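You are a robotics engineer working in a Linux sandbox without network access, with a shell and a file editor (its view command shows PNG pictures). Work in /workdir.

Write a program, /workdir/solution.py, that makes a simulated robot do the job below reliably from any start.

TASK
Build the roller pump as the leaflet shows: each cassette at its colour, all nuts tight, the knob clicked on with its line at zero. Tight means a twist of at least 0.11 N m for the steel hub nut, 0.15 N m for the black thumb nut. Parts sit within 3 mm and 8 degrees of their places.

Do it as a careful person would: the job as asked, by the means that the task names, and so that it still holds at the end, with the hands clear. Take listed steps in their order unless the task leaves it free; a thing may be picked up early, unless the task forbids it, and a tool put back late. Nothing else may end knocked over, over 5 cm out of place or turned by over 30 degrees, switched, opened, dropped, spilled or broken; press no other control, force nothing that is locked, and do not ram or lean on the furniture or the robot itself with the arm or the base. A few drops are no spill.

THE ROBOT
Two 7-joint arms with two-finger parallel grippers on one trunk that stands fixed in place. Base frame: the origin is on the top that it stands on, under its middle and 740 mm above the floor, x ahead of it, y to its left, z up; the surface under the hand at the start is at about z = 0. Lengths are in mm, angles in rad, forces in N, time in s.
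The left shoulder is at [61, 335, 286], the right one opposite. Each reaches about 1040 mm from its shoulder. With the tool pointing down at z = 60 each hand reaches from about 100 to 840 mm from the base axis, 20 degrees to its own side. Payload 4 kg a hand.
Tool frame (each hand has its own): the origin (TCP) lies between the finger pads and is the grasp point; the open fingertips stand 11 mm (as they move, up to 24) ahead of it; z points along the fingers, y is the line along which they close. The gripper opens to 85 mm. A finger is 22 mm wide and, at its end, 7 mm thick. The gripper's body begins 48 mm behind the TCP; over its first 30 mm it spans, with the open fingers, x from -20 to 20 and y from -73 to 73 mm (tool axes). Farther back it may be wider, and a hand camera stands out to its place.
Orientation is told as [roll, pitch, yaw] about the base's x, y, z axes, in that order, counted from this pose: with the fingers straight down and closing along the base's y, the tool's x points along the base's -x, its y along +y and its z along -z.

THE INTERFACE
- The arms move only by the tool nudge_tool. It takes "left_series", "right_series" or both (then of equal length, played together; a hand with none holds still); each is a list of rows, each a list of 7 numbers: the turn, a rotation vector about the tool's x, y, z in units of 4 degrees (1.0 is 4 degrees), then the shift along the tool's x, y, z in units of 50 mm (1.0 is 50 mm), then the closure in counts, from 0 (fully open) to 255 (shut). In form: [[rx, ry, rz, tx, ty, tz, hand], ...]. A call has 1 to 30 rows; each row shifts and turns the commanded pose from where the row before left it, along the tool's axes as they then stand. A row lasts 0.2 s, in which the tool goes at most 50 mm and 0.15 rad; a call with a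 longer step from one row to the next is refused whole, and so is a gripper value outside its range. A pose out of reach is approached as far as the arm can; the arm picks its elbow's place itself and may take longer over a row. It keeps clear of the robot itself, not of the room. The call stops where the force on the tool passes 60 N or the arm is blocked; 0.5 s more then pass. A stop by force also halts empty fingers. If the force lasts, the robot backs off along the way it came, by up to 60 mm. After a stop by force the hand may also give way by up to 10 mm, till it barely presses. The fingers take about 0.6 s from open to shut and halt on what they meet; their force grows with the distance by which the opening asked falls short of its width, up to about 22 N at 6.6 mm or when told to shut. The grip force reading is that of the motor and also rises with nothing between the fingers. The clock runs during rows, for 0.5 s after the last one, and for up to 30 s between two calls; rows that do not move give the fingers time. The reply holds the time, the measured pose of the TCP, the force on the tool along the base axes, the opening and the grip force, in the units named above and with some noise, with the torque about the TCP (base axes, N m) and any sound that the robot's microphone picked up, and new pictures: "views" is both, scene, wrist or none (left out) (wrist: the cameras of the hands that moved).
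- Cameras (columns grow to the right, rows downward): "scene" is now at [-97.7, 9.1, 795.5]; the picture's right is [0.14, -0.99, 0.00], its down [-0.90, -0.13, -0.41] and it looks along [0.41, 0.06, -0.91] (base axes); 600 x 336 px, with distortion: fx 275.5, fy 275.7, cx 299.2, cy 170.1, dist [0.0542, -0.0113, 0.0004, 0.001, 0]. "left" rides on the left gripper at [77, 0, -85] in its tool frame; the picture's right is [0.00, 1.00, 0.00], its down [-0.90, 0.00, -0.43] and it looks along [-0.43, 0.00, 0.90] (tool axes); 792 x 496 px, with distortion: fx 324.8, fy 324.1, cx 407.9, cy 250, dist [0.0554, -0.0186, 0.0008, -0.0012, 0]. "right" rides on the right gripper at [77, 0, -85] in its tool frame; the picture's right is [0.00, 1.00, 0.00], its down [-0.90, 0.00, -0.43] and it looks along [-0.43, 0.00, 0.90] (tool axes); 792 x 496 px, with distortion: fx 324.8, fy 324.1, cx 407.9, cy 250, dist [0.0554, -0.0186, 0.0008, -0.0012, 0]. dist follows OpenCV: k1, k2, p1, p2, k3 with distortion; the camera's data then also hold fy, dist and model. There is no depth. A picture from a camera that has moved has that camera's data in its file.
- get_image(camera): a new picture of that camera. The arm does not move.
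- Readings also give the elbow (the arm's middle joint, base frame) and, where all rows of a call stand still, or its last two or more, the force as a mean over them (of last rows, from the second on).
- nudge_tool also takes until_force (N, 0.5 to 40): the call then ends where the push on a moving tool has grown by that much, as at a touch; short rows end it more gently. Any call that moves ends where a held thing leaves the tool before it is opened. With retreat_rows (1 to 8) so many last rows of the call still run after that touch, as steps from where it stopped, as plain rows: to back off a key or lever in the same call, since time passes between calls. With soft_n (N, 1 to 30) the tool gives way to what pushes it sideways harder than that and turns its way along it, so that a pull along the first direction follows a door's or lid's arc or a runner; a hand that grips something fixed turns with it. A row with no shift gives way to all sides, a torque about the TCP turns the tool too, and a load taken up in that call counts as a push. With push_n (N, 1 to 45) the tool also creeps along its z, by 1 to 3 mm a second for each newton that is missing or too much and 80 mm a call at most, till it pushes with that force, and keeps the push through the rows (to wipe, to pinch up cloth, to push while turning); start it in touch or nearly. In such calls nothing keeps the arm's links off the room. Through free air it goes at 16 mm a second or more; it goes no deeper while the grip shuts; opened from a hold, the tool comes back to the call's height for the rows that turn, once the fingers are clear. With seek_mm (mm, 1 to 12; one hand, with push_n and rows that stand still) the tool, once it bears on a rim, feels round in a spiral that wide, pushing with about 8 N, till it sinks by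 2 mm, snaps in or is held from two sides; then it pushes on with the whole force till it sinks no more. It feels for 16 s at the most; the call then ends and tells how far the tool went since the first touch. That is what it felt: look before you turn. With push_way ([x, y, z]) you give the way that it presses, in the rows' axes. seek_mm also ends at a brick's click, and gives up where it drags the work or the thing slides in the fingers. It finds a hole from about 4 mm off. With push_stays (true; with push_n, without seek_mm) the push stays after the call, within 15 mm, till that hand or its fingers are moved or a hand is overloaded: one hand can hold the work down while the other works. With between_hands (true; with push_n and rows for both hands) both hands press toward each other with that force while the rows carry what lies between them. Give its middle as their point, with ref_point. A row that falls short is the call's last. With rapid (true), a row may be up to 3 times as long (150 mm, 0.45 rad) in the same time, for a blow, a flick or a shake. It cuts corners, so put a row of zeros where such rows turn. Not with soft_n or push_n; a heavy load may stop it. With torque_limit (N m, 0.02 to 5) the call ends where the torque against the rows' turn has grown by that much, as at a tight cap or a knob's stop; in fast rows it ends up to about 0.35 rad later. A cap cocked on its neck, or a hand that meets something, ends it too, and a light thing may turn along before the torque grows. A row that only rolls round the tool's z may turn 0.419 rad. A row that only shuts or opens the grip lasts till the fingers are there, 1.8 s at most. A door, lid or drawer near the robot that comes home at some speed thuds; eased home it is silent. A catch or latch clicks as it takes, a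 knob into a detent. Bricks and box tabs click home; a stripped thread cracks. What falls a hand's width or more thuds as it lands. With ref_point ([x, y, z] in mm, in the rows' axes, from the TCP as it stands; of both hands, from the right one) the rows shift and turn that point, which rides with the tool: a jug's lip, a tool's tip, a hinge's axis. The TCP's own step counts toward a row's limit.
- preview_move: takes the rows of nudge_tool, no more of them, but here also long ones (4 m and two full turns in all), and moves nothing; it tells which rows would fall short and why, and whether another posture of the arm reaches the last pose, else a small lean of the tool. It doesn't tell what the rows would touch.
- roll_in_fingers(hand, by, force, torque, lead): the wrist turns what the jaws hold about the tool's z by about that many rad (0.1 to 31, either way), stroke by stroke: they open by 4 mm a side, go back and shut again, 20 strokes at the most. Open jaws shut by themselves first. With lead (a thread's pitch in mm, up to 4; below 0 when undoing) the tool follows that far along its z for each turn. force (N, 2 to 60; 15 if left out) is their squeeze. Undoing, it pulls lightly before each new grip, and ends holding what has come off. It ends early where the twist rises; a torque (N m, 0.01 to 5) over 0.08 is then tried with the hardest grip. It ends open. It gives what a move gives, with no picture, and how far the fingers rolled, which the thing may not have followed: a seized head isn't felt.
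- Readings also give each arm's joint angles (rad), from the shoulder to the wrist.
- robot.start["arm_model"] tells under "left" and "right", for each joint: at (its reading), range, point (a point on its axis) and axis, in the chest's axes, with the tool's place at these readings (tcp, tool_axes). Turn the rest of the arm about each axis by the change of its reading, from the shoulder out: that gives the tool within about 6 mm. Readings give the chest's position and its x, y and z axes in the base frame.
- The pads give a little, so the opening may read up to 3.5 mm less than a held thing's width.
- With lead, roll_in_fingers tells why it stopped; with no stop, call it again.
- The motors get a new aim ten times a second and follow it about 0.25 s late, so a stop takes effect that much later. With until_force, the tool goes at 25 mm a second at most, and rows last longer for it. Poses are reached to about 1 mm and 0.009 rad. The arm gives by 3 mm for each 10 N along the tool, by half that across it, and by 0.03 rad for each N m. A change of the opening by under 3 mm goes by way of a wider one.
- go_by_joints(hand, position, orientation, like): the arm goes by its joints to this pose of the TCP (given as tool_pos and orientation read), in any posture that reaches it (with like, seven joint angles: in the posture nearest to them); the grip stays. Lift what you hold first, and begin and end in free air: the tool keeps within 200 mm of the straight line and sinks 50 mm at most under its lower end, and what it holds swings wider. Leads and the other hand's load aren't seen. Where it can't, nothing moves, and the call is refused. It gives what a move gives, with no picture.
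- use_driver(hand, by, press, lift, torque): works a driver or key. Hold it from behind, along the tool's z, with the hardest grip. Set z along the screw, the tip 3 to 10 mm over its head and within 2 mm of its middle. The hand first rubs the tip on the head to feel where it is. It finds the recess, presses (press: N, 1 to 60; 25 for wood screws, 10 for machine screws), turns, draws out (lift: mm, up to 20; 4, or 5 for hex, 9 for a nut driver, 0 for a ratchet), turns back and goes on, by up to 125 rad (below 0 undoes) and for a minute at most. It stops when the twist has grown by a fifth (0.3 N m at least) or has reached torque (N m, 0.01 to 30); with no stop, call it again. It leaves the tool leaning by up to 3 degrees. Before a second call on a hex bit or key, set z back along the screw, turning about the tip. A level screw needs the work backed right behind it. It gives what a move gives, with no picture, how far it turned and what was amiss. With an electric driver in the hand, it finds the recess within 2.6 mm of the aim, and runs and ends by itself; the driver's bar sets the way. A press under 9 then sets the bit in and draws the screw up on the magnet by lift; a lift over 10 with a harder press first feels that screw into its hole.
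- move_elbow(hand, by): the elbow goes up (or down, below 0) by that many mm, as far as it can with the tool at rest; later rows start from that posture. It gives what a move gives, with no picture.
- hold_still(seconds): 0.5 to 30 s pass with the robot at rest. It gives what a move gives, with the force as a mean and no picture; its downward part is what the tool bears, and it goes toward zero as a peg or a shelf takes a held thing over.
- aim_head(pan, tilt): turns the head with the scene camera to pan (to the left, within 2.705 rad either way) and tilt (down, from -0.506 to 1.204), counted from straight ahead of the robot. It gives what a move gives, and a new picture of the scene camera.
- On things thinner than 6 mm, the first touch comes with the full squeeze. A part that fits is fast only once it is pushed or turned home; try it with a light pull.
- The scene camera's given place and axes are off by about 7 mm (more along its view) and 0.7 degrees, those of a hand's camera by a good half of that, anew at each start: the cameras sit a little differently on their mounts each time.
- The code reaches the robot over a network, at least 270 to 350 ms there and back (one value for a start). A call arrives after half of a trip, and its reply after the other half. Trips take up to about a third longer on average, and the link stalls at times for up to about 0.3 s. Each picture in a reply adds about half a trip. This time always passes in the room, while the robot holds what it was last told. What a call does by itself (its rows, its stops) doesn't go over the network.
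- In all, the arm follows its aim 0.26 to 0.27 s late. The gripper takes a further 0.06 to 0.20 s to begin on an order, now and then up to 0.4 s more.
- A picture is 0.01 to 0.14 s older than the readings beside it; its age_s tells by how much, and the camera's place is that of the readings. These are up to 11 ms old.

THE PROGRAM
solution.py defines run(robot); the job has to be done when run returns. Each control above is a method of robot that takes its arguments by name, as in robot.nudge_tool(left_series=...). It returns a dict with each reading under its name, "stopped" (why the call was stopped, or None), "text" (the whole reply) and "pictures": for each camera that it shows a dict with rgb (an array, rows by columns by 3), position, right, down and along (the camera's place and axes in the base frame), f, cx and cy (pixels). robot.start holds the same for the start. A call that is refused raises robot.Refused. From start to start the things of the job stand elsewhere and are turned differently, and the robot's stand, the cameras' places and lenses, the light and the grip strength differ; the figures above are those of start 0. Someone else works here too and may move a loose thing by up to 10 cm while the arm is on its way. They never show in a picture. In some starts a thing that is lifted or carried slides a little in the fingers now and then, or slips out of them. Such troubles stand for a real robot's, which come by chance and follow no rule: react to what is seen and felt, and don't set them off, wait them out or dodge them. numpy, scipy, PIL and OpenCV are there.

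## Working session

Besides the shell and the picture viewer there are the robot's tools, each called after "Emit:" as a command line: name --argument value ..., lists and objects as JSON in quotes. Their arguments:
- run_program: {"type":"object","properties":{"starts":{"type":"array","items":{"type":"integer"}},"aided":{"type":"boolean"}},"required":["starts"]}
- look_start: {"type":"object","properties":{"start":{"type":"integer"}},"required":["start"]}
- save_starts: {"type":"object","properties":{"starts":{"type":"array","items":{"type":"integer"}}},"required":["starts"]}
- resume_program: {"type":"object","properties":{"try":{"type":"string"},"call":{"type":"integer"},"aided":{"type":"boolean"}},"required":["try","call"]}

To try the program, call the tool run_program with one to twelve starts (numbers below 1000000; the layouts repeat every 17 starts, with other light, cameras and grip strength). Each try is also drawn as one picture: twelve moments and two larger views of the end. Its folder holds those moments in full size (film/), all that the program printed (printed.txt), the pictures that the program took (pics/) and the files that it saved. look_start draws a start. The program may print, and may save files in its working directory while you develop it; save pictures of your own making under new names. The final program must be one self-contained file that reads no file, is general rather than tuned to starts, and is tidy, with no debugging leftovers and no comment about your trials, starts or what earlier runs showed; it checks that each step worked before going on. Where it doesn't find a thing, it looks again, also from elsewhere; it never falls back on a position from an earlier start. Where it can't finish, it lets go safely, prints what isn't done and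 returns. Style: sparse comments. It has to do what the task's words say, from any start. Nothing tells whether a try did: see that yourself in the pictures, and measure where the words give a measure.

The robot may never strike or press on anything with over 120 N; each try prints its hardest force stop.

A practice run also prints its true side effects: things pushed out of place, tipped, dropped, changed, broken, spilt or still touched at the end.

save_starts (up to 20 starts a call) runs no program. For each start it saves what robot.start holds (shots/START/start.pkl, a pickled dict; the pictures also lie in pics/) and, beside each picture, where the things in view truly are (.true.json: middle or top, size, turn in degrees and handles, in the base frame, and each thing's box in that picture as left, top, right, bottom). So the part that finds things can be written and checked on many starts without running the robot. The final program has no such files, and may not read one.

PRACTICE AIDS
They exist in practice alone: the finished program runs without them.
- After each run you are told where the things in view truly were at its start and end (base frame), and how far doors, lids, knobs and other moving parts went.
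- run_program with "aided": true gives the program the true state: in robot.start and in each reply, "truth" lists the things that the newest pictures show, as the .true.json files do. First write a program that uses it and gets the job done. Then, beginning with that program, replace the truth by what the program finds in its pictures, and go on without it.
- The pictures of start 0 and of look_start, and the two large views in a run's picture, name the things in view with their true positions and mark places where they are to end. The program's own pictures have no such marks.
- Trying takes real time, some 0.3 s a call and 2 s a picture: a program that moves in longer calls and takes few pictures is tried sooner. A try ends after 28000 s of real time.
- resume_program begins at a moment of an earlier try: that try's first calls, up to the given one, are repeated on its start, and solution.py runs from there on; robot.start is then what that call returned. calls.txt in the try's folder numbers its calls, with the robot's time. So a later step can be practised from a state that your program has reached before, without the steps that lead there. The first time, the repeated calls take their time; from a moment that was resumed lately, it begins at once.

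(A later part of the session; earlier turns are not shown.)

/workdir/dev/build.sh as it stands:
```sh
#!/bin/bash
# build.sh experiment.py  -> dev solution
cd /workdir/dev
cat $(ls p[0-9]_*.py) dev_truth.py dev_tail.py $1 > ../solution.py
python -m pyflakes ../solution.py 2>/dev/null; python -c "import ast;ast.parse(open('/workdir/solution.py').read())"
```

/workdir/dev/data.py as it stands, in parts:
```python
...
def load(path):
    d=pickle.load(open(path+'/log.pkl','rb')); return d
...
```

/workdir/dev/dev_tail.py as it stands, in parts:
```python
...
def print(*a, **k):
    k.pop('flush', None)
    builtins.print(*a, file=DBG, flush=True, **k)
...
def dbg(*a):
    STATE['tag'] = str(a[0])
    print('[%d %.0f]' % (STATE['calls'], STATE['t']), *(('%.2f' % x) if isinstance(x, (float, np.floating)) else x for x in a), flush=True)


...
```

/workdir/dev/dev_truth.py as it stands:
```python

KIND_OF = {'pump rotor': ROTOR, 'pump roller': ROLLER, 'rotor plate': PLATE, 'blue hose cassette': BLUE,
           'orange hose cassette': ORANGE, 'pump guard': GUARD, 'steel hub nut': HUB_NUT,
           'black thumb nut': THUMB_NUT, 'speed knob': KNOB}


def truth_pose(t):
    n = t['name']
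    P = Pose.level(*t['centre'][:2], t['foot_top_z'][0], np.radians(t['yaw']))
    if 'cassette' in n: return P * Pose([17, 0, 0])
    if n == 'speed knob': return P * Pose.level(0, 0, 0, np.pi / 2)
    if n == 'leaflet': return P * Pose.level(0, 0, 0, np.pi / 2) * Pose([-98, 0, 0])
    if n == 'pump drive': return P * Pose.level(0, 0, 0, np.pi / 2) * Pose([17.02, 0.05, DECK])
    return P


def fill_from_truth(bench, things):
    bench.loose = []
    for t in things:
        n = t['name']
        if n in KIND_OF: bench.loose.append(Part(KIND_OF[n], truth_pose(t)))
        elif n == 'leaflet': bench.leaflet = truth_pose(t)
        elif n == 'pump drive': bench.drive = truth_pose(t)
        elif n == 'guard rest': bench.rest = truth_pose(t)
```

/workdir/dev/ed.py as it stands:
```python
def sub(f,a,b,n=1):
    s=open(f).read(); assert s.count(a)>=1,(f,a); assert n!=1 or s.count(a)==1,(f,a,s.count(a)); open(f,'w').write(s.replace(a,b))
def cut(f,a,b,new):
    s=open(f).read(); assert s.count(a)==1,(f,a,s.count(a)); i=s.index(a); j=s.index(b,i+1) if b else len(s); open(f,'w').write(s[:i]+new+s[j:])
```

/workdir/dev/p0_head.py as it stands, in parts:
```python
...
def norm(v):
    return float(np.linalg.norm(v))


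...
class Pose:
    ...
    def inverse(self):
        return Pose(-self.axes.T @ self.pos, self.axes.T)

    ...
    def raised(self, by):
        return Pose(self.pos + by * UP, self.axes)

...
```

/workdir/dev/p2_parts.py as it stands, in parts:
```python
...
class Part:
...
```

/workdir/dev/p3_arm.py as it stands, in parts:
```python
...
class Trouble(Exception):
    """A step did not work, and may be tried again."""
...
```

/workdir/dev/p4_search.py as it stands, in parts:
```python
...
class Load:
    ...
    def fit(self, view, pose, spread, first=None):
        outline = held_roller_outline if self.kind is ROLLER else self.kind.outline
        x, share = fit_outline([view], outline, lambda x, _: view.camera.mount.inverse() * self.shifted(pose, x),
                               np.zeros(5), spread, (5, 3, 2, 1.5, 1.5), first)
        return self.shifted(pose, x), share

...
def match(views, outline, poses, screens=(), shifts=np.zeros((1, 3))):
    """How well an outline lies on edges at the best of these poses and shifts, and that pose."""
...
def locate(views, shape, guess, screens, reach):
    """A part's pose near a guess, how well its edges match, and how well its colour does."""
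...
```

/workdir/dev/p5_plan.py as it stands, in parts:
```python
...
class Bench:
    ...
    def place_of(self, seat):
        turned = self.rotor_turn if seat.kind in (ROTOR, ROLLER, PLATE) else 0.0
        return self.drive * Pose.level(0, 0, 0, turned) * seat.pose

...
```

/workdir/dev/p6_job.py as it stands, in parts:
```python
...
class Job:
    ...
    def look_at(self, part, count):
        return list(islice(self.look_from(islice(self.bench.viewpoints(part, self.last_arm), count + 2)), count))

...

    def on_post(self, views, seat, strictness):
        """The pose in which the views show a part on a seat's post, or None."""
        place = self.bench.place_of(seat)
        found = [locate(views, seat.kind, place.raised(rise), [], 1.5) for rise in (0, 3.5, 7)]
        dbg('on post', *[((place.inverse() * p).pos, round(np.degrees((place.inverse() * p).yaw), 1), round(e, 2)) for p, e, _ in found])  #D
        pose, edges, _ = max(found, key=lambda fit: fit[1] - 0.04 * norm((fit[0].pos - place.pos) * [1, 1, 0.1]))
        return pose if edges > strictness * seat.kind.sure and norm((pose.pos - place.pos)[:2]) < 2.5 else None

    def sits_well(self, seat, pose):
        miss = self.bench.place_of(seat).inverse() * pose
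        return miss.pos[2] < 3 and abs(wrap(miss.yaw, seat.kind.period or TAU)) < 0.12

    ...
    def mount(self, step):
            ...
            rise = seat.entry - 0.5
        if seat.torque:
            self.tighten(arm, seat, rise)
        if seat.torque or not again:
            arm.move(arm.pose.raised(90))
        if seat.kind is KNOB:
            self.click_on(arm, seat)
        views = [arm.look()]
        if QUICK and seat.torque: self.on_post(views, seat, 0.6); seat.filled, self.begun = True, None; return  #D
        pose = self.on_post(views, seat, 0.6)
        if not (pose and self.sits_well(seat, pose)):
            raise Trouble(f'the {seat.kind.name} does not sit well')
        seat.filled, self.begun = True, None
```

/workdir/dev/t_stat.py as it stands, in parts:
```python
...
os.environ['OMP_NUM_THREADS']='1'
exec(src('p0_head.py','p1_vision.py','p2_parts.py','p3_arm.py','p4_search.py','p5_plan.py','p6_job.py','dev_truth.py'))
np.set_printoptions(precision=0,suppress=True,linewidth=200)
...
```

```bash
cd /workdir/dev; cat > a11.py <<'E'
import sys,glob,re,numpy as np,collections
num=lambda s:[float(x) for x in re.findall(r'-?\d+\.?\d*(?:e-?\d+)?',s.replace('np.float64',''))]
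D=collections.defaultdict(lambda:collections.defaultdict(list))
for f in sorted(glob.glob('/workdir/runs/%s_start*/dbg.txt'%sys.argv[1])):
    kind=None; first=True
    for l in open(f):
        m=re.match(r'\[\d+ \d+\] (.*)',l)
        if not m: continue
        t=m.group(1)
        if t.startswith('pick'): kind=re.match(r'pick (\D+)',t).group(1).strip(); first=True; continue
        v=num(t); d=D[kind]
        if t.startswith('sight'): d['sight edges'].append(v[-2]); d['sight colour'].append(v[-1]); d['sight off'].append(np.hypot(*v[:2]))
        if t.startswith('close'): d['close'].append(v[-1]); d['close off'].append(np.hypot(*v[:2]))
        if t.startswith('held'): d['held'].append(v[-1])
        if t.startswith('in hand'): d['in hand'].append(v[-1])
        if t.startswith('drive'): d['drive'].append(v[-1]); d['drive off'].append(np.hypot(*v[:2]))
        if t.startswith('rotor'): d['rotor'].append(v[-1])
        if t.startswith('felt'): d['felt z'].append(v[2])
        if t.startswith('pushed'): d['pushed z'].append(num(t.split('}')[1])[2])
        if t.startswith('on post') and first: first=False; d['post off'].append(np.hypot(*v[:2])); d['post edges'].append(v[4]); d['post yaw'].append(v[3])
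for k,d in D.items():
    if k: print(k,' | '.join('%s %.2f..%.2f'%(n,min(v),max(v))+('(%d)'%len(v) if n in('pushed z','felt z') else '') for n,v in d.items()))
E
python a11.py 014; cd ../runs; grep -hE "risk|No look|While|heard" 014_start*/dbg.txt | sed 's/^ *//; s/<[0-9]* /</; s/stopped in.*//' | sort | uniq -c | sort -rn | head -20; grep -c move_elbow 014_start*/calls.txt | tr '\n' ' '; grep -B8 -A12 "left the tool" 014_start*/dbg.txt | cut -c1-200 | head -40; python - <<'E'
import pickle
L,S=pickle.load(open('/workdir/runs/014_start117/log.pkl','rb'))
for t in [r for n,_,_,r in L if r.get('truth')][-1]['truth']:
    if 'nut' in t['name'] or 'knob' in t['name']: print(t)
E
```

```text
rotor sight edges 0.55..0.71 | sight colour 0.78..0.98 | sight off 0.04..0.53 | close 0.89..0.97 | close off 0.12..0.45 | held 0.83..0.92 | in hand 0.77..0.89 | drive 0.68..0.79 | drive off 0.09..0.57 | felt z -0.11..26.75(12) | post off 0.21..0.75 | post edges 0.24..0.65 | post yaw -1.30..0.90 | pushed z -0.21..4.65(3)
roller sight edges 0.62..0.78 | sight colour 0.61..0.97 | sight off 0.05..1.05 | close 0.02..0.95 | close off 0.04..1.20 | held 0.64..0.96 | in hand 0.60..0.91 | drive 0.81..1.00 | drive off 0.01..0.71 | rotor 0.51..0.86 | felt z -0.50..21.30(45) | post off 0.11..1.73 | post edges 0.33..0.66 | post yaw -0.00..-0.00 | pushed z 0.60..10.00(2)
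plate sight edges 0.76..0.82 | sight colour 0.53..0.91 | sight off 0.11..0.33 | close 0.68..0.88 | close off 0.11..0.56 | held 0.66..0.85 | in hand 0.68..0.81 | drive 0.76..1.00 | drive off 0.06..0.43 | rotor 0.35..0.49 | felt z -0.73..8.71(8) | post off 0.26..0.65 | post edges 0.67..0.78 | post yaw -2.10..1.80 | pushed z -0.09..1.90(3)
hub nut sight edges 0.46..0.79 | sight colour 0.72..0.89 | sight off 0.16..0.99 | close 0.79..1.00 | close off 0.30..0.72 | held 0.83..1.00 | in hand 0.86..0.98 | drive 0.77..1.00 | drive off 0.03..0.39 | felt z 5.80..6.30(8) | post off 0.65..1.17 | post edges 0.55..0.69 | post yaw -0.00..-0.00
blue cassette sight edges 0.65..0.75 | sight colour 0.71..0.87 | sight off 0.42..0.92 | close 0.74..0.96 | close off 0.08..0.42 | held 0.84..0.99 | in hand 0.80..1.00 | drive 0.67..0.79 | drive off 0.30..0.44 | felt z -0.12..0.46(3) | post off 0.57..0.75 | post edges 0.63..0.68 | post yaw 0.10..0.30
orange cassette sight edges 0.76..0.79 | sight colour 0.47..0.98 | sight off 0.08..0.78 | close 0.71..0.99 | close off 0.13..0.42 | held 0.88..0.97 | in hand 0.83..0.99 | drive 0.68..0.76 | drive off 0.06..0.35 | felt z -0.14..0.21(3) | post off 0.13..0.45 | post edges 0.63..0.71 | post yaw -0.40..0.30
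guard sight edges 0.53..0.65 | sight colour 0.81..0.99 | sight off 0.14..0.43 | close 0.63..0.86 | close off 0.08..0.42 | held 0.79..0.83 | in hand 0.76..0.86 | drive 0.70..0.78 | drive off 0.13..0.40 | felt z -0.29..-0.14(3) | post off 0.29..0.88 | post edges 0.48..0.54 | post yaw -0.10..0.20
thumb nut sight edges 0.62..0.70 | sight colour 0.79..0.90 | sight off 0.05..0.54 | close 0.64..0.81 | close off 0.08..0.46 | held 0.88..0.98 | in hand 0.90..1.00 | drive 1.00..1.00 | drive off 0.11..0.38 | felt z 4.10..5.40(6) | post off 0.06..1.07 | post edges 0.65..0.69 | post yaw -0.00..-0.00
knob sight edges 0.55..0.64 | sight colour 0.88..0.98 | sight off 0.11..1.00 | close 0.66..0.86 | close off 0.06..0.44 | held 0.90..0.94 | in hand 0.92..0.98 | drive 0.99..1.00 | drive off 0.56..1.10 | felt z -0.40..-0.11(3) | post off 0.30..0.51 | post edges 0.58..0.70 | post yaw 0.10..0.90
      3 <nudge_tool> heard: snap | 
014_start117/calls.txt:0 014_start118/calls.txt:2 014_start119/calls.txt:1 014_start120/calls.txt:2 014_start121/calls.txt:2 014_start122/calls.txt:4 014_start123/calls.txt:3 014_start124/calls.txt:2 014_start125/calls.txt:3 014_start126/calls.txt:1 014_start127/calls.txt:3 014_start128/calls.txt:2 014_start128/dbg.txt-[137 301] felt [1.   0.28 0.3 ] [ 0.3 -0.3  0.9]
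014_start128/dbg.txt-[140 305] on post (array([0.81, 0.06, 0.  ]), np.float64(-0.0), np.float64(0.47)) (array([0.7 , 1.59, 3.5 ]), np.float64(0.0), np.float64(0.47)) (array([0.64, 3.18, 7.  ]), np.flo
014_start128/dbg.txt-[140 305] CHECKPOINT seat 4
014_start128/dbg.txt-[140 305] pick plate 0 [132.59   2.9   -0.  ] left 13.15 22 [-0. -0.] 109.20
014_start128/dbg.txt-[143 315] sight [ 0.11 -0.3  -0.  ] -0.19 0.81 0.74
014_start128/dbg.txt-[145 318] close [-0.27  0.08 -0.  ] -0.12 0.71
014_start128/dbg.txt-[148 322] shut 22.00 [-0.68 -0.01 -0.59] [ 0.2  -0.14  0.18]
014_start128/dbg.txt-[148 322] held [-0.6   0.03 30.18] [-0.03  0.01 -0.01] [ 0.   -0.24 -0.05] 0.73
014_start128/dbg.txt:   <149 nudge_tool> stopped in row 5 (left hand): the held thing left the tool; the commanded pose is now the measured one
014_start128/dbg.txt:Trying again: the left hand was stopped: stopped in row 5 (left hand): the held thing left the tool; the commanded pose is now the measured one
014_start128/dbg.txt-[149 325]   at left [132.7   3.3 133.7] [-0.2  -0.21] 0.00 [0.2 0.7 0.9]
014_start128/dbg.txt-[154 333] suspect plate [133.     1.21  -0.  ]
014_start128/dbg.txt-[158 342]   upright 0.80 0.76
014_start128/dbg.txt-[158 342] inspected plate plate 0 [132.87   1.08  -0.  ] 83.41 0.79 0.76 True
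014_start128/dbg.txt-[158 342] pick plate 0 [132.87   1.08  -0.  ] left 13.19 22 [0. 0.] 109.06
014_start128/dbg.txt-[160 349] sight [-0.07  0.09 -0.  ] -0.08 0.81 0.74
014_start128/dbg.txt-[162 352] close [ 0.18 -0.11 -0.  ] -0.30 0.73
014_start128/dbg.txt-[167 359] shut 22.10 [-0.41  0.91 -0.39] [ 0.33 -0.03  0.23]
014_start128/dbg.txt-[167 359] held [-0.63  0.03 30.39] [-0.22  0.01  0.27] [-0.  -0.4  0.4] 0.68
014_start128/dbg.txt-[170 366] in hand [-0.12 -0.01  0.32] [ 0.06  0.2  -5.11] 0.71
014_start128/dbg.txt-[170 366] drive [-0.27  0.16 -0.  ] 0.02 0.89
014_start128/dbg.txt-[170 366] rotor [0.58 0.18] -1.72 0.45
{'name': 'steel hub nut', 'centre': [290.0, 0.0, 110.0], 'size': [25.0, 25.0, 14.0], 'yaw': -27.0, 'tilt': 0, 'foot_top_z': [103.0, 117.0]}
{'name': 'black thumb nut', 'centre': [290.0, -54.0, 109.0], 'size': [25.0, 25.0, 14.0], 'yaw': 10.0, 'tilt': 0, 'foot_top_z': [102.0, 116.0]}
{'name': 'black thumb nut', 'centre': [291.0, 54.0, 109.0], 'size': [25.0, 25.0, 14.0], 'yaw': -37.0, 'tilt': 0, 'foot_top_z': [102.0, 116.0]}
{'name': 'speed knob', 'centre': [224.0, -48.0, 70.0], 'size': [26.0, 26.0, 18.0], 'yaw': -91.0, 'tilt': 0, 'foot_top_z': [61.0, 79.0]}
```

```bash
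cd /workdir/runs; grep -hB6 -A3 "pushed" 014_start*/dbg.txt | grep -v "nudge_tool> stopped in row" | sed 's/np.float64//g; s/array//g' | cut -c1-210; grep -l pushed 014_start*/dbg.txt
```

```text
[43 119] held [-0.51  0.13 22.44] [-0.48 -0.03  0.31] [ 0.   -0.69 -0.07] 0.89
[46 126] in hand [-0.12 -0.01  0.07] [ 0.   -0.05 -0.04] 0.78
[46 126] drive [ 0.19 -0.29 -0.  ] -0.01 0.76
[53 134] in hand [-0.05 -0.01  0.03] [ 0.   -0.01 -0.12] 0.77
[54 138] felt [ 0.59 -0.03 26.75] [-3.4 -0.9 -1.1]
[55 140] pushed {} [ 0.59 -0.03  4.65] [-3.17 -0.03  0.13]
   <56 nudge_tool> the right tool went since the first touch: [-0.7, 0.2, 0.0] | stopped in row 2 (right hand): it sank and bears again, or is held from two sides; the commanded pose is now the measured one
[56 147] pushed {'seek_mm': 3} [-0.31  0.07 -0.05] [-1.76 -0.83  6.51]
[59 151] on post (([-0.37,  0.65, -0.  ]), (0.1), (0.54)) (([-0.01,  1.43,  3.5 ]), (0.7), (0.44)) (([0.14, 1.92, 7.  ]), (0.9), (0.29))
[59 151] CHECKPOINT seat 0
[59 151] pick roller 0 [166.69  64.49   0.  ] left 10.71 14.70 [0. 0.] 186.91
--
[215 435] in hand [-0.31 -0.01  0.37] [-0.01 -0.08  1.26] 0.78
[215 435] drive [ 0.02 -0.21  0.  ] -0.03 0.81
[215 435] rotor [-0.16  0.61] -1.64 0.45
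[220 440] in hand [-0.34 -0.01  0.41] [-0.01 -0.08  1.48] 0.79
[221 443] felt [ 0.07 -1.31  8.71] [ 0.3  0.6 -0.6]
[222 446] pushed {} [ 0.07 -0.81 -0.09] [-0.38  3.69  5.52]
[225 450] on post (([-0.05, -0.43, -0.  ]), (-2.1), (0.76)) (([ 1.18, -1.68,  3.5 ]), (-3.1), (0.69)) (([ 2.65, -1.42,  7.  ]), (0.5), (0.5))
[225 450] CHECKPOINT seat 5
[225 450] pick hub nut 0 [345.45  73.26   0.  ] left 14.20 24 [ 0. -0.] 63.06
--
[69 177] in hand [-0.35  0.09  0.24] [-0.   -1.08 -0.  ] 0.82
[69 177] drive [-0.66  0.25  0.  ] 0.05 0.96
[69 177] rotor [-0.77  0.36] -0.21 0.66
[74 183] in hand [-0.17  0.05  0.24] [-0.   -0.64 -0.  ] 0.79
[75 186] felt [ 1.51 -0.43 21.3 ] [-0.5 -0.4  0.3]
[76 188] pushed {} [ 1.31 -0.53 10.  ] [-2.53  1.    4.14]
   <77 nudge_tool> the left tool went since the first touch: [-1.6, 2.3, 0.2] | stopped in row 2 (left hand): it sank and bears again, or is held from two sides; the commanded pose is now the measured one
[77 196] pushed {'seek_mm': 3} [-0.49  1.57  0.6 ] [-1.75  0.19  6.95]
[80 200] on post (([-0.11,  0.98,  0.  ]), (-0.0), (0.59)) (([1.23, 0.97, 3.5 ]), (-0.0), (0.59)) (([2.65, 0.91, 7.  ]), (0.0), (0.58))
[80 200] CHECKPOINT seat 1
[80 200] pick roller 0 [318.88  60.4    0.  ] left 9.85 14.70 [ 0. -0.] 178.83
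--
[174 383] in hand [-0.32  0.02  0.4 ] [-0.01  0.19  1.64] 0.68
[174 383] drive [-0.   -0.29 -0.  ] 0.04 1.00
[174 383] rotor [-0.71  0.15] 3.67 0.48
[177 387] in hand [-0.37  0.03  0.44] [-0.    0.18  1.45] 0.78
[179 391] felt [1.19 0.27 3.2 ] [0.3 0.1 0.5]
[180 394] pushed {} [1.29 0.37 1.9 ] [-3.48  1.39  8.03]
   <181 nudge_tool> the right tool went since the first touch: [-0.4, 0.2, -1.5] | stopped in row 2 (right hand): it sank and bears again, or is held from two sides; the commanded pose is now the measured one
[181 402] pushed {'seek_mm': 3} [1.09 0.57 0.3 ] [-2.5  -0.07  7.77]
[184 406] on post (([ 0.2 ,  0.23, -0.  ]), (-1.8), (0.67)) (([1.24, 0.22, 3.5 ]), (-2.0), (0.6)) (([1.32, 1.79, 7.  ]), (-2.2), (0.49))
[184 406] CHECKPOINT seat 5
[184 406] pick hub nut 0 [401.59 116.82  -0.  ] left 14.13 24 [0. 0.] 178.02
--
[43 129] held [ 0.07  0.18 21.31] [-0.38 -0.01  0.12] [ 0.   -0.65 -0.04] 0.91
[46 135] in hand [-0.14  0.03  0.3 ] [ 0.04 -0.2  -2.67] 0.84
[46 135] drive [ 0.17  0.24 -0.  ] 0.02 0.72
[49 139] in hand [ 0.01 -0.   -0.01] [-0.   -0.02  0.  ] 0.85
[50 144] felt [0.04 0.09 6.69] [ 0.1 -4.3 -1.1]
[51 146] pushed {} [ 0.34 -0.11 -0.21] [-0.91 -5.88  4.57]
[54 150] on post (([ 0.22,  0.12, -0.  ]), (-0.1), (0.61)) (([0.79, 0.99, 3.5 ]), (-0.5), (0.52)) (([1.33, 1.57, 7.  ]), (-0.6), (0.36))
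[54 150] CHECKPOINT seat 0
[54 150] pick roller 0 [232.59 -32.27   0.  ] right 10.53 14.70 [-0.  0.] 179.91
014_start120/dbg.txt
014_start125/dbg.txt
014_start128/dbg.txt
```

```bash
cd /workdir/dev; python - <<'E'
from ed import *
f='p6_job.py'
cut(f,"    def on_post(self","    def sits_well",'''    def on_post(self, views, seat, strictness):
        """The pose in which the views show a part on a seat's post, or None; its height shows only in several."""
        place = self.bench.place_of(seat)
        rises, within = ((0, 3.5, 7), 2.5) if len(views) > 1 else ((0,), 1.5)
        found = [locate(views, seat.kind, place.raised(rise), [], 1.5) for rise in rises]
        dbg('on post', *[((place.inverse() * p).pos, round(np.degrees((place.inverse() * p).yaw), 1), round(e, 2)) for p, e, _ in found])  #D
        pose, edges, _ = max(found, key=lambda fit: fit[1] - 0.04 * norm((fit[0].pos - place.pos) * [1, 1, 0.1]))
        return pose if edges > strictness * seat.kind.sure and norm((pose.pos - place.pos)[:2]) < within else None

''')
sub(f,'''        miss = self.bench.place_of(seat).inverse() * pose
        return miss.pos[2] < 3 and''','''        miss = pose and self.bench.place_of(seat).inverse() * pose
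        return pose and miss.pos[2] < 3 and''')
cut(f,"        pose = self.on_post(views, seat, 0.6)\n","        seat.filled, self.begun = True, None\n",'''        if not self.sits_well(seat, self.on_post(views, seat, 0.6)):
            views += self.look_at(Part(seat.kind, bench.place_of(seat)), 2)
            if not self.sits_well(seat, self.on_post(views, seat, 0.6)):
                raise Trouble(f'the {seat.kind.name} does not sit well')
''')
E
tail -n 62 p6_job.py
```

```text
    def on_post(self, views, seat, strictness):
        """The pose in which the views show a part on a seat's post, or None; its height shows only in several."""
        place = self.bench.place_of(seat)
        rises, within = ((0, 3.5, 7), 2.5) if len(views) > 1 else ((0,), 1.5)
        found = [locate(views, seat.kind, place.raised(rise), [], 1.5) for rise in rises]
        dbg('on post', *[((place.inverse() * p).pos, round(np.degrees((place.inverse() * p).yaw), 1), round(e, 2)) for p, e, _ in found])  #D
        pose, edges, _ = max(found, key=lambda fit: fit[1] - 0.04 * norm((fit[0].pos - place.pos) * [1, 1, 0.1]))
        return pose if edges > strictness * seat.kind.sure and norm((pose.pos - place.pos)[:2]) < within else None

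    def sits_well(self, seat, pose):
        miss = pose and self.bench.place_of(seat).inverse() * pose
        return pose and miss.pos[2] < 3 and abs(wrap(miss.yaw, seat.kind.period or TAU)) < 0.12

    def take_up_again(self, step):
        """After a mishap at a seat: the hand and the seat if the missing part is on a post, and how high."""
        bench, (arm, begun) = self.bench, self.begun
        if begun.kind in bench.missing():
            views = self.look_at(Part(begun.kind, bench.place_of(begun)), 2)
            for seat in bench.open_seats(begun.kind):
                pose = views and self.on_post(views, seat, 0.85)
                if pose and (seat.torque or self.sits_well(seat, pose)):
                    return arm, seat, pose.pos[2] - bench.place_of(seat).pos[2]
                if pose:
                    bench.add(Part(seat.kind, pose))
                    break
        self.begun = None
        return None

    def mount(self, step):
        """Fills one of a step's open seats."""
        bench = self.bench
        for arm in self.arms:
            if arm.load:
                self.set_down(arm)
        if self.drive_lost:
            self.find_drive_again()
        again = self.begun and self.take_up_again(step)
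        if again:
            arm, seat, rise = again
            grip = seat.kind.grips[0]
            goal = self.seat_pose(arm, seat, grip.width, grip.tool(grip.turns[0])).raised(rise) * grip.tool(grip.turns[0])
            arm.aim_jaws(grip.width + SPREAD)
            self.go(arm, goal.raised(90))
            if seat.torque and arm.feel(goal, 6, step=10):
                raise Trouble(f'the fingers met something at the {seat.kind.name}')
        else:
            arm, seat = self.fetch(step)
            self.put_on(arm, seat)
            rise = seat.entry - 0.5
        if seat.torque:
            self.tighten(arm, seat, rise)
        if seat.torque or not again:
            arm.move(arm.pose.raised(90))
        if seat.kind is KNOB:
            self.click_on(arm, seat)
        views = [arm.look()]
        if QUICK and seat.torque: self.on_post(views, seat, 0.6); seat.filled, self.begun = True, None; return  #D
        if not self.sits_well(seat, self.on_post(views, seat, 0.6)):
            views += self.look_at(Part(seat.kind, bench.place_of(seat)), 2)
            if not self.sits_well(seat, self.on_post(views, seat, 0.6)):
                raise Trouble(f'the {seat.kind.name} does not sit well')
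        seat.filled, self.begun = True, None
```

View /workdir/runs/014_start118/film.png

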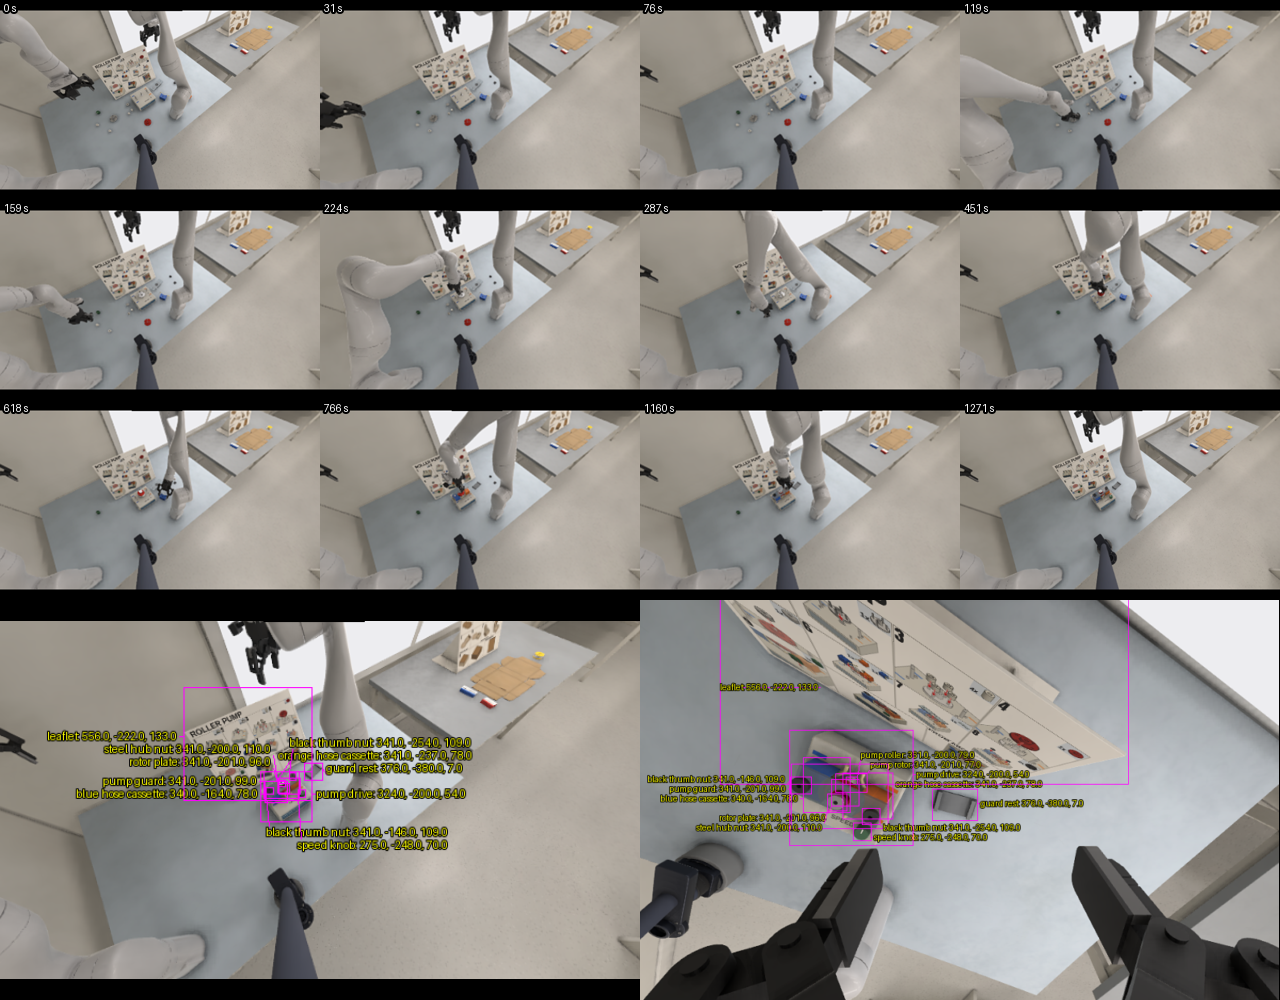

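```bash
cd /workdir/dev
./build.sh x6.py
```

```text
(no output)
```

Emit:
run_program --starts '[1,2,4,6,7,8,9,12,13,16]' --aided true

```text
start 1: the program ran to its end; ended at 829 s after 280 calls; force stops 0; side effects: none; picture: runs/015_start1/film.png
truly, at the start (base frame, mm): pump rotor middle [153.0, 150.0, 16.0], turned -70.0 degrees; pump roller middle [339.0, 161.0, 9.0], turned 99.0 degrees; pump roller middle [367.0, 197.0, 9.0], turned -90.0 degrees; rotor plate middle [259.0, 88.0, 7.0], turned 123.0 degrees; blue hose cassette middle [199.0, -208.0, 18.0], turned 160.0 degrees; orange hose cassette middle [-10.0, -206.0, 18.0], turned -35.0 degrees; pump guard middle [301.0, -234.0, 16.0], turned -83.0 degrees; steel hub nut middle [345.0, 73.0, 7.0], turned -25.0 degrees; black thumb nut middle [226.0, -330.0, 7.0], turned 168.0 degrees; black thumb nut middle [384.0, -436.0, 7.0], turned -100.0 degrees; speed knob middle [393.0, 336.0, 9.0], turned -11.0 degrees; leaflet middle [535.0, -101.0, 133.0], turned -103.0 degrees; pump drive middle [273.0, -50.0, 54.0], turned -90.0 degrees; guard rest middle [301.0, -234.0, 7.0], turned -83.0 degrees
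truly, at the end (base frame, mm): pump rotor middle [153.0, 150.0, 16.0], turned -70.0 degrees; pump roller middle [166.0, 64.0, 9.0], turned 133.0 degrees; pump roller middle [339.0, 161.0, 9.0], turned 99.0 degrees; rotor plate middle [256.0, 86.0, 7.0], turned 123.0 degrees; blue hose cassette middle [199.0, -208.0, 18.0], turned 160.0 degrees; orange hose cassette middle [-10.0, -206.0, 18.0], turned -35.0 degrees; pump guard middle [301.0, -234.0, 16.0], turned -83.0 degrees; steel hub nut middle [418.0, 121.0, 7.0], turned -130.0 degrees; black thumb nut middle [226.0, -330.0, 7.0], turned 168.0 degrees; black thumb nut middle [508.0, -446.0, 7.0], turned -149.0 degrees; speed knob middle [393.0, 336.0, 9.0], turned -12.0 degrees; leaflet middle [535.0, -101.0, 133.0], turned -103.0 degrees
['roller 12s', 'hub nut 16s', 'knob 14s', 'plate 12s', 'thumb nut 502s']

start 2: the program ran to its end; ended at 565 s after 226 calls; force stops 0; side effects: none; picture: runs/015_start2/film.png
truly, at the start (base frame, mm): pump rotor middle [409.0, 125.0, 16.0], turned 89.0 degrees; pump roller middle [356.0, 9.0, 9.0], turned 78.0 degrees; pump roller middle [340.0, 82.0, 9.0], turned -146.0 degrees; pump roller middle [216.0, 79.0, 9.0], turned -40.0 degrees; pump roller middle [384.0, 47.0, 9.0], turned -45.0 degrees; rotor plate middle [254.0, -351.0, 7.0], turned -171.0 degrees; blue hose cassette middle [159.0, -313.0, 18.0], turned 1.0 degrees; pump guard middle [382.0, -367.0, 16.0], turned -94.0 degrees; steel hub nut middle [376.0, -59.0, 7.0], turned 43.0 degrees; black thumb nut middle [285.0, -464.0, 7.0], turned -19.0 degrees; black thumb nut middle [353.0, -515.0, 7.0], turned -114.0 degrees; speed knob middle [483.0, 127.0, 9.0], turned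 -88.0 degrees; leaflet middle [573.0, -330.0, 133.0], turned -76.0 degrees; pump drive middle [323.0, -200.0, 54.0], turned -90.0 degrees; guard rest middle [382.0, -367.0, 7.0], turned -94.0 degrees
truly, at the end (base frame, mm): pump rotor middle [409.0, 125.0, 16.0], turned 89.0 degrees; pump roller middle [356.0, 9.0, 9.0], turned 78.0 degrees; pump roller middle [340.0, 82.0, 9.0], turned -146.0 degrees; pump roller middle [216.0, 80.0, 9.0], turned -36.0 degrees; pump roller middle [384.0, 47.0, 9.0], turned -45.0 degrees; rotor plate middle [254.0, -351.0, 7.0], turned -171.0 degrees; blue hose cassette middle [159.0, -313.0, 18.0], turned 1.0 degrees; orange hose cassette middle [161.0, -459.0, 18.0], turned 62.0 degrees; pump guard middle [382.0, -367.0, 16.0], turned -94.0 degrees; steel hub nut middle [365.0, 250.0, 7.0], turned -153.0 degrees; black thumb nut middle [285.0, -464.0, 7.0], turned -19.0 degrees; black thumb nut middle [353.0, -515.0, 7.0], turned -114.0 degrees; speed knob middle [503.0, 95.0, 9.0], turned -160.0 degrees; leaflet middle [573.0, -330.0, 133.0], turned -76.0 degrees; guard rest middle [382.0, -367.0, 7.0], turned -94.0 degrees; pump drive middle [323.0, -200.0, 54.0], turned -90.0 degrees
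['roller 12s', 'hub nut 265s', 'knob 72s']

start 4: the program ran to its end; ended at 689 s after 273 calls; force stops 0; side effects: none; picture: runs/015_start4/film.png
truly, at the start (base frame, mm): pump rotor middle [392.0, 178.0, 16.0], turned 116.0 degrees; pump roller middle [307.0, 83.0, 9.0], turned 121.0 degrees; pump roller middle [129.0, 172.0, 9.0], turned -19.0 degrees; pump roller middle [318.0, 4.0, 9.0], turned 40.0 degrees; rotor plate middle [128.0, -104.0, 7.0], turned 115.0 degrees; blue hose cassette middle [105.0, -220.0, 18.0], turned -70.0 degrees; orange hose cassette middle [188.0, -351.0, 18.0], turned 78.0 degrees; pump guard middle [341.0, -343.0, 16.0], turned -99.0 degrees; steel hub nut middle [232.0, 4.0, 7.0], turned -96.0 degrees; black thumb nut middle [219.0, -426.0, 7.0], turned -65.0 degrees; black thumb nut middle [488.0, -382.0, 7.0], turned -120.0 degrees; speed knob middle [328.0, 264.0, 9.0], turned 11.0 degrees; leaflet middle [536.0, -110.0, 133.0], turned -101.0 degrees; pump drive middle [273.0, -150.0, 54.0], turned -90.0 degrees; guard rest middle [341.0, -343.0, 7.0], turned -99.0 degrees
truly, at the end (base frame, mm): pump rotor middle [519.0, 291.0, 16.0], turned 10.0 degrees; pump roller middle [307.0, 83.0, 9.0], turned 121.0 degrees; pump roller middle [129.0, 172.0, 9.0], turned -19.0 degrees; pump roller middle [203.0, 44.0, 9.0], turned -119.0 degrees; pump roller middle [318.0, 4.0, 9.0], turned 40.0 degrees; rotor plate middle [129.0, -104.0, 7.0], turned 130.0 degrees; blue hose cassette middle [105.0, -220.0, 18.0], turned -70.0 degrees; orange hose cassette middle [204.0, -581.0, 18.0], turned 78.0 degrees; pump guard middle [285.0, -375.0, 5.0], turned -102.0 degrees; steel hub nut middle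 [139.0, -30.0, 7.0], turned 157.0 degrees; black thumb nut middle [284.0, -515.0, 7.0], turned -64.0 degrees; black thumb nut middle [487.0, -380.0, 7.0], turned 18.0 degrees; speed knob middle [387.0, 256.0, 9.0], turned 16.0 degrees; leaflet middle [536.0, -110.0, 133.0], turned -101.0 degrees; guard rest middle [341.0, -343.0, 7.0], turned -99.0 degrees
['hub nut 16s', 'knob 11s', 'plate 13s', 'thumb nut 16s', 'rotor 202s', 'guard STUCK too many tries']

start 6: the program ran to its end; ended at 679 s after 252 calls; force stops 0; side effects: none; picture: runs/015_start6/film.png
truly, at the start (base frame, mm): pump rotor middle [300.0, 285.0, 16.0], turned -77.0 degrees; pump roller middle [103.0, -128.0, 9.0], turned 139.0 degrees; pump roller middle [121.0, 128.0, 9.0], turned 72.0 degrees; pump roller middle [319.0, 60.0, 9.0], turned -11.0 degrees; pump roller middle [264.0, 73.0, 9.0], turned -42.0 degrees; rotor plate middle [191.0, 0.0, 7.0], turned -137.0 degrees; blue hose cassette middle [174.0, -332.0, 18.0], turned -120.0 degrees; orange hose cassette middle [-7.0, -449.0, 18.0], turned 27.0 degrees; pump guard middle [315.0, -323.0, 16.0], turned -71.0 degrees; steel hub nut middle [402.0, 117.0, 7.0], turned 15.0 degrees; black thumb nut middle [239.0, -511.0, 7.0], turned 41.0 degrees; black thumb nut middle [293.0, -453.0, 7.0], turned 0.0 degrees; speed knob middle [430.0, 212.0, 9.0], turned 178.0 degrees; leaflet middle [505.0, -212.0, 133.0], turned -92.0 degrees; pump drive middle [273.0, -150.0, 54.0], turned -90.0 degrees; guard rest middle [315.0, -323.0, 7.0], turned -71.0 degrees
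truly, at the end (base frame, mm): pump rotor middle [518.0, 160.0, 16.0], turned -56.0 degrees; pump roller middle [103.0, -128.0, 9.0], turned 139.0 degrees; pump roller middle [121.0, 128.0, 9.0], turned 72.0 degrees; pump roller middle [320.0, 60.0, 9.0], turned -11.0 degrees; pump roller middle [276.0, 83.0, 9.0], turned -50.0 degrees; rotor plate middle [191.0, 0.0, 7.0], turned -137.0 degrees; blue hose cassette middle [174.0, -332.0, 18.0], turned -120.0 degrees; orange hose cassette middle [-7.0, -449.0, 18.0], turned 27.0 degrees; pump guard middle [385.0, -552.0, 3.0], turned -73.0 degrees; steel hub nut middle [354.0, 164.0, 7.0], turned 133.0 degrees; black thumb nut middle [239.0, -511.0, 7.0], turned 41.0 degrees; black thumb nut middle [293.0, -453.0, 7.0], turned 0.0 degrees; speed knob middle [430.0, 212.0, 9.0], turned 178.0 degrees; leaflet middle [505.0, -212.0, 133.0], turned -92.0 degrees
['rotor 216s', 'guard 53s', 'roller 12s', 'hub nut 132s']

start 7: the program ran to its end; ended at 634 s after 218 calls; force stops 0; side effects: none; picture: runs/015_start7/film.png
truly, at the start (base frame, mm): pump rotor middle [132.0, 158.0, 16.0], turned -25.0 degrees; pump roller middle [106.0, 249.0, 9.0], turned -46.0 degrees; pump roller middle [273.0, 230.0, 9.0], turned 14.0 degrees; pump roller middle [274.0, 155.0, 9.0], turned 99.0 degrees; rotor plate middle [386.0, 319.0, 7.0], turned 21.0 degrees; blue hose cassette middle [267.0, -207.0, 18.0], turned 22.0 degrees; orange hose cassette middle [92.0, -210.0, 18.0], turned -24.0 degrees; pump guard middle [405.0, -212.0, 16.0], turned -93.0 degrees; steel hub nut middle [265.0, 115.0, 7.0], turned 119.0 degrees; black thumb nut middle [296.0, -304.0, 7.0], turned 94.0 degrees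; black thumb nut middle [486.0, -271.0, 7.0], turned 121.0 degrees; speed knob middle [317.0, 353.0, 9.0], turned 94.0 degrees; pump drive middle [323.0, 0.0, 54.0], turned -90.0 degrees; leaflet middle [547.0, 103.0, 133.0], turned -91.0 degrees; guard rest middle [405.0, -212.0, 7.0], turned -93.0 degrees
truly, at the end (base frame, mm): pump rotor middle [131.0, 157.0, 16.0], turned -17.0 degrees; pump roller middle [106.0, 249.0, 9.0], turned -46.0 degrees; pump roller middle [274.0, 155.0, 9.0], turned 99.0 degrees; rotor plate middle [386.0, 319.0, 7.0], turned 21.0 degrees; blue hose cassette middle [466.0, -377.0, 18.0], turned -72.0 degrees; orange hose cassette middle [92.0, -210.0, 18.0], turned -24.0 degrees; pump guard middle [406.0, -213.0, 16.0], turned -94.0 degrees; steel hub nut middle [265.0, 115.0, 7.0], turned 119.0 degrees; black thumb nut middle [296.0, -304.0, 7.0], turned 94.0 degrees; black thumb nut middle [486.0, -271.0, 7.0], turned 121.0 degrees; speed knob middle [317.0, 353.0, 9.0], turned 94.0 degrees; leaflet middle [547.0, 103.0, 133.0], turned -91.0 degrees; guard rest middle [405.0, -212.0, 7.0], turned -93.0 degrees
['rotor 27s', 'blue cassette 413s']

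start 8: the program ran to its end; ended at 590 s after 194 calls; force stops 0; side effects: none; picture: runs/015_start8/film.png
truly, at the start (base frame, mm): pump rotor middle [130.0, -54.0, 16.0], turned 62.0 degrees; pump roller middle [124.0, 262.0, 9.0], turned 15.0 degrees; pump roller middle [286.0, 183.0, 9.0], turned -120.0 degrees; rotor plate middle [382.0, 277.0, 7.0], turned 119.0 degrees; blue hose cassette middle [205.0, -203.0, 18.0], turned 83.0 degrees; orange hose cassette middle [85.0, -213.0, 18.0], turned 72.0 degrees; pump guard middle [312.0, -240.0, 16.0], turned -85.0 degrees; steel hub nut middle [221.0, 135.0, 7.0], turned 154.0 degrees; black thumb nut middle [247.0, -319.0, 7.0], turned -20.0 degrees; black thumb nut middle [340.0, -380.0, 7.0], turned 175.0 degrees; speed knob middle [306.0, 237.0, 9.0], turned 178.0 degrees; leaflet middle [520.0, -77.0, 133.0], turned -73.0 degrees; pump drive middle [273.0, -50.0, 54.0], turned -90.0 degrees; guard rest middle [312.0, -240.0, 7.0], turned -85.0 degrees
truly, at the end (base frame, mm): pump rotor middle [434.0, -307.0, 16.0], turned 93.0 degrees; pump roller middle [92.0, 136.0, 9.0], turned 163.0 degrees; pump roller middle [124.0, 262.0, 9.0], turned 15.0 degrees; pump roller middle [264.0, 79.0, 9.0], turned -117.0 degrees; rotor plate middle [382.0, 277.0, 7.0], turned 119.0 degrees; blue hose cassette middle [421.0, -470.0, 18.0], turned -60.0 degrees; orange hose cassette middle [85.0, -213.0, 18.0], turned 72.0 degrees; pump guard middle [312.0, -240.0, 16.0], turned -85.0 degrees; steel hub nut middle [221.0, 135.0, 7.0], turned 154.0 degrees; black thumb nut middle [247.0, -319.0, 7.0], turned -20.0 degrees; black thumb nut middle [328.0, -472.0, 7.0], turned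 -174.0 degrees; speed knob middle [306.0, 237.0, 9.0], turned 178.0 degrees; leaflet middle [520.0, -77.0, 133.0], turned -73.0 degrees
['thumb nut 12s', 'rotor 22s', 'blue cassette 306s']

start 9: the program ran to its end; ended at 832 s after 275 calls; force stops 0; side effects: none; picture: runs/015_start9/film.png
truly, at the start (base frame, mm): pump rotor middle [298.0, -20.0, 16.0], turned -31.0 degrees; pump roller middle [233.0, -32.0, 9.0], turned -10.0 degrees; pump roller middle [183.0, 117.0, 9.0], turned -163.0 degrees; pump roller middle [281.0, 96.0, 9.0], turned 139.0 degrees; pump roller middle [278.0, 175.0, 9.0], turned 62.0 degrees; rotor plate middle [133.0, 3.0, 7.0], turned 83.0 degrees; blue hose cassette middle [275.0, -377.0, 18.0], turned 136.0 degrees; pump guard middle [374.0, -403.0, 16.0], turned -93.0 degrees; steel hub nut middle [380.0, 46.0, 7.0], turned -106.0 degrees; black thumb nut middle [321.0, -529.0, 7.0], turned -145.0 degrees; black thumb nut middle [474.0, -485.0, 7.0], turned 153.0 degrees; speed knob middle [433.0, 168.0, 9.0], turned -108.0 degrees; leaflet middle [564.0, -190.0, 133.0], turned -77.0 degrees; pump drive middle [323.0, -200.0, 54.0], turned -90.0 degrees; guard rest middle [374.0, -403.0, 7.0], turned -93.0 degrees
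truly, at the end (base frame, mm): pump rotor middle [298.0, -20.0, 16.0], turned -20.0 degrees; pump roller middle [232.0, -32.0, 9.0], turned 12.0 degrees; pump roller middle [183.0, 117.0, 9.0], turned -163.0 degrees; pump roller middle [281.0, 96.0, 9.0], turned 139.0 degrees; pump roller middle [278.0, 175.0, 9.0], turned 62.0 degrees; rotor plate middle [133.0, 3.0, 7.0], turned 83.0 degrees; blue hose cassette middle [275.0, -377.0, 18.0], turned 136.0 degrees; orange hose cassette middle [132.0, -470.0, 18.0], turned 139.0 degrees; pump guard middle [402.0, -422.0, 14.0], turned -113.0 degrees; steel hub nut middle [374.0, 48.0, 13.0], turned 172.0 degrees; black thumb nut middle [264.0, -554.0, 7.0], turned 129.0 degrees; black thumb nut middle [474.0, -485.0, 7.0], turned 153.0 degrees; speed knob middle [433.0, 168.0, 9.0], turned -108.0 degrees; leaflet middle [564.0, -190.0, 133.0], turned -77.0 degrees; guard rest middle [374.0, -403.0, 7.0], turned -93.0 degrees; pump drive middle [323.0, -200.0, 54.0], turned -90.0 degrees
['thumb nut 137s', 'rotor 19s', 'guard 22s', 'roller 12s', 'hub nut STUCK not found']

start 12: the program ran to its end; ended at 784 s after 252 calls; force stops 0; side effects: none; picture: runs/015_start12/film.png
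truly, at the start (base frame, mm): pump rotor middle [526.0, 220.0, 16.0], turned -154.0 degrees; pump roller middle [336.0, 87.0, 9.0], turned -130.0 degrees; pump roller middle [320.0, 256.0, 9.0], turned -1.0 degrees; pump roller middle [299.0, 84.0, 9.0], turned -117.0 degrees; pump roller middle [306.0, 135.0, 9.0], turned -123.0 degrees; rotor plate middle [85.0, 173.0, 7.0], turned 60.0 degrees; blue hose cassette middle [171.0, -311.0, 18.0], turned -84.0 degrees; pump guard middle [336.0, -284.0, 16.0], turned -70.0 degrees; steel hub nut middle [422.0, 100.0, 7.0], turned 1.0 degrees; black thumb nut middle [385.0, -414.0, 7.0], turned -98.0 degrees; black thumb nut middle [368.0, -473.0, 7.0], turned -156.0 degrees; speed knob middle [289.0, 303.0, 9.0], turned -174.0 degrees; leaflet middle [602.0, -78.0, 133.0], turned -100.0 degrees; pump drive middle [323.0, -100.0, 54.0], turned -90.0 degrees; guard rest middle [336.0, -284.0, 7.0], turned -70.0 degrees
truly, at the end (base frame, mm): pump rotor middle [554.0, 184.0, 16.0], turned -146.0 degrees; pump roller middle [336.0, 87.0, 9.0], turned -130.0 degrees; pump roller middle [320.0, 255.0, 9.0], turned -11.0 degrees; pump roller middle [299.0, 84.0, 9.0], turned -117.0 degrees; pump roller middle [306.0, 135.0, 9.0], turned -123.0 degrees; rotor plate middle [85.0, 173.0, 7.0], turned 60.0 degrees; blue hose cassette middle [171.0, -311.0, 18.0], turned -84.0 degrees; orange hose cassette middle [189.0, -477.0, 18.0], turned -22.0 degrees; pump guard middle [445.0, 300.0, 3.0], turned -70.0 degrees; steel hub nut middle [410.0, 107.0, 13.0], turned 122.0 degrees; black thumb nut middle [385.0, -414.0, 7.0], turned -98.0 degrees; black thumb nut middle [368.0, -473.0, 7.0], turned -156.0 degrees; speed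 knob middle [289.0, 303.0, 9.0], turned -174.0 degrees; leaflet middle [602.0, -78.0, 133.0], turned -100.0 degrees; guard rest middle [336.0, -284.0, 7.0], turned -70.0 degrees
['rotor 27s', 'guard 67s', 'roller 12s', 'hub nut STUCK not found']

start 13: the program ran to its end; ended at 622 s after 244 calls; force stops 0; side effects: none; picture: runs/015_start13/film.png
truly, at the start (base frame, mm): pump rotor middle [274.0, 153.0, 16.0], turned 178.0 degrees; pump roller middle [150.0, 239.0, 9.0], turned -166.0 degrees; pump roller middle [244.0, 238.0, 9.0], turned -41.0 degrees; pump roller middle [198.0, 169.0, 9.0], turned -127.0 degrees; pump roller middle [129.0, 313.0, 9.0], turned 30.0 degrees; rotor plate middle [68.0, 115.0, 7.0], turned 58.0 degrees; blue hose cassette middle [53.0, -178.0, 18.0], turned 12.0 degrees; orange hose cassette middle [167.0, -215.0, 18.0], turned -98.0 degrees; pump guard middle [301.0, -240.0, 16.0], turned -88.0 degrees; steel hub nut middle [339.0, 250.0, 7.0], turned -112.0 degrees; black thumb nut middle [146.0, -332.0, 7.0], turned -111.0 degrees; black thumb nut middle [235.0, -318.0, 7.0], turned 172.0 degrees; speed knob middle [277.0, 290.0, 9.0], turned -151.0 degrees; leaflet middle [454.0, -39.0, 133.0], turned -92.0 degrees; pump drive middle [223.0, 0.0, 54.0], turned -90.0 degrees; guard rest middle [301.0, -240.0, 7.0], turned -88.0 degrees
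truly, at the end (base frame, mm): pump rotor middle [274.0, 153.0, 16.0], turned 178.0 degrees; pump roller middle [150.0, 239.0, 9.0], turned -166.0 degrees; pump roller middle [244.0, 238.0, 9.0], turned -41.0 degrees; pump roller middle [407.0, 261.0, 9.0], turned -173.0 degrees; pump roller middle [129.0, 313.0, 9.0], turned 30.0 degrees; rotor plate middle [68.0, 115.0, 7.0], turned 58.0 degrees; blue hose cassette middle [53.0, -178.0, 18.0], turned 12.0 degrees; orange hose cassette middle [167.0, -215.0, 18.0], turned -98.0 degrees; pump guard middle [301.0, -240.0, 16.0], turned -88.0 degrees; steel hub nut middle [338.0, 250.0, 7.0], turned -100.0 degrees; black thumb nut middle [146.0, -332.0, 7.0], turned -111.0 degrees; black thumb nut middle [235.0, -318.0, 7.0], turned 172.0 degrees; speed knob middle [335.0, 335.0, 9.0], turned -49.0 degrees; leaflet middle [455.0, -39.0, 133.0], turned -92.0 degrees
['roller 127s', 'hub nut 13s', 'knob 267s']

start 16: the program ran to its end; ended at 277 s after 97 calls; force stops 0; side effects: none; picture: runs/015_start16/film.png
truly, at the start (base frame, mm): pump rotor middle [324.0, 78.0, 16.0], turned -101.0 degrees; pump roller middle [297.0, -71.0, 9.0], turned 17.0 degrees; rotor plate middle [137.0, -115.0, 7.0], turned -119.0 degrees; blue hose cassette middle [240.0, -354.0, 18.0], turned 116.0 degrees; pump guard middle [376.0, -380.0, 16.0], turned -77.0 degrees; steel hub nut middle [361.0, -67.0, 7.0], turned -123.0 degrees; black thumb nut middle [294.0, -535.0, 7.0], turned 81.0 degrees; black thumb nut middle [377.0, -550.0, 7.0], turned 137.0 degrees; speed knob middle [443.0, 151.0, 9.0], turned 33.0 degrees; leaflet middle [556.0, -222.0, 133.0], turned -92.0 degrees; pump drive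 middle [323.0, -200.0, 54.0], turned -90.0 degrees; guard rest middle [376.0, -380.0, 7.0], turned -77.0 degrees
truly, at the end (base frame, mm): pump rotor middle [408.0, -30.0, 16.0], turned 138.0 degrees; pump roller middle [285.0, -35.0, 9.0], turned -96.0 degrees; pump roller middle [250.0, 141.0, 9.0], turned 104.0 degrees; pump roller middle [297.0, -71.0, 9.0], turned 17.0 degrees; rotor plate middle [137.0, -115.0, 7.0], turned -119.0 degrees; blue hose cassette middle [240.0, -354.0, 18.0], turned 116.0 degrees; orange hose cassette middle [115.0, -512.0, 18.0], turned -97.0 degrees; pump guard middle [428.0, -355.0, 3.0], turned -91.0 degrees; steel hub nut middle [361.0, -67.0, 7.0], turned -123.0 degrees; black thumb nut middle [294.0, -535.0, 7.0], turned 81.0 degrees; black thumb nut middle [377.0, -550.0, 7.0], turned 137.0 degrees; speed knob middle [443.0, 151.0, 9.0], turned 33.0 degrees; leaflet middle [556.0, -222.0, 133.0], turned -92.0 degrees; guard rest middle [366.0, -379.0, 7.0], turned -87.0 degrees; pump drive middle [323.0, -200.0, 54.0], turned -90.0 degrees
['rotor 22s', 'guard STUCK too many tries']
```

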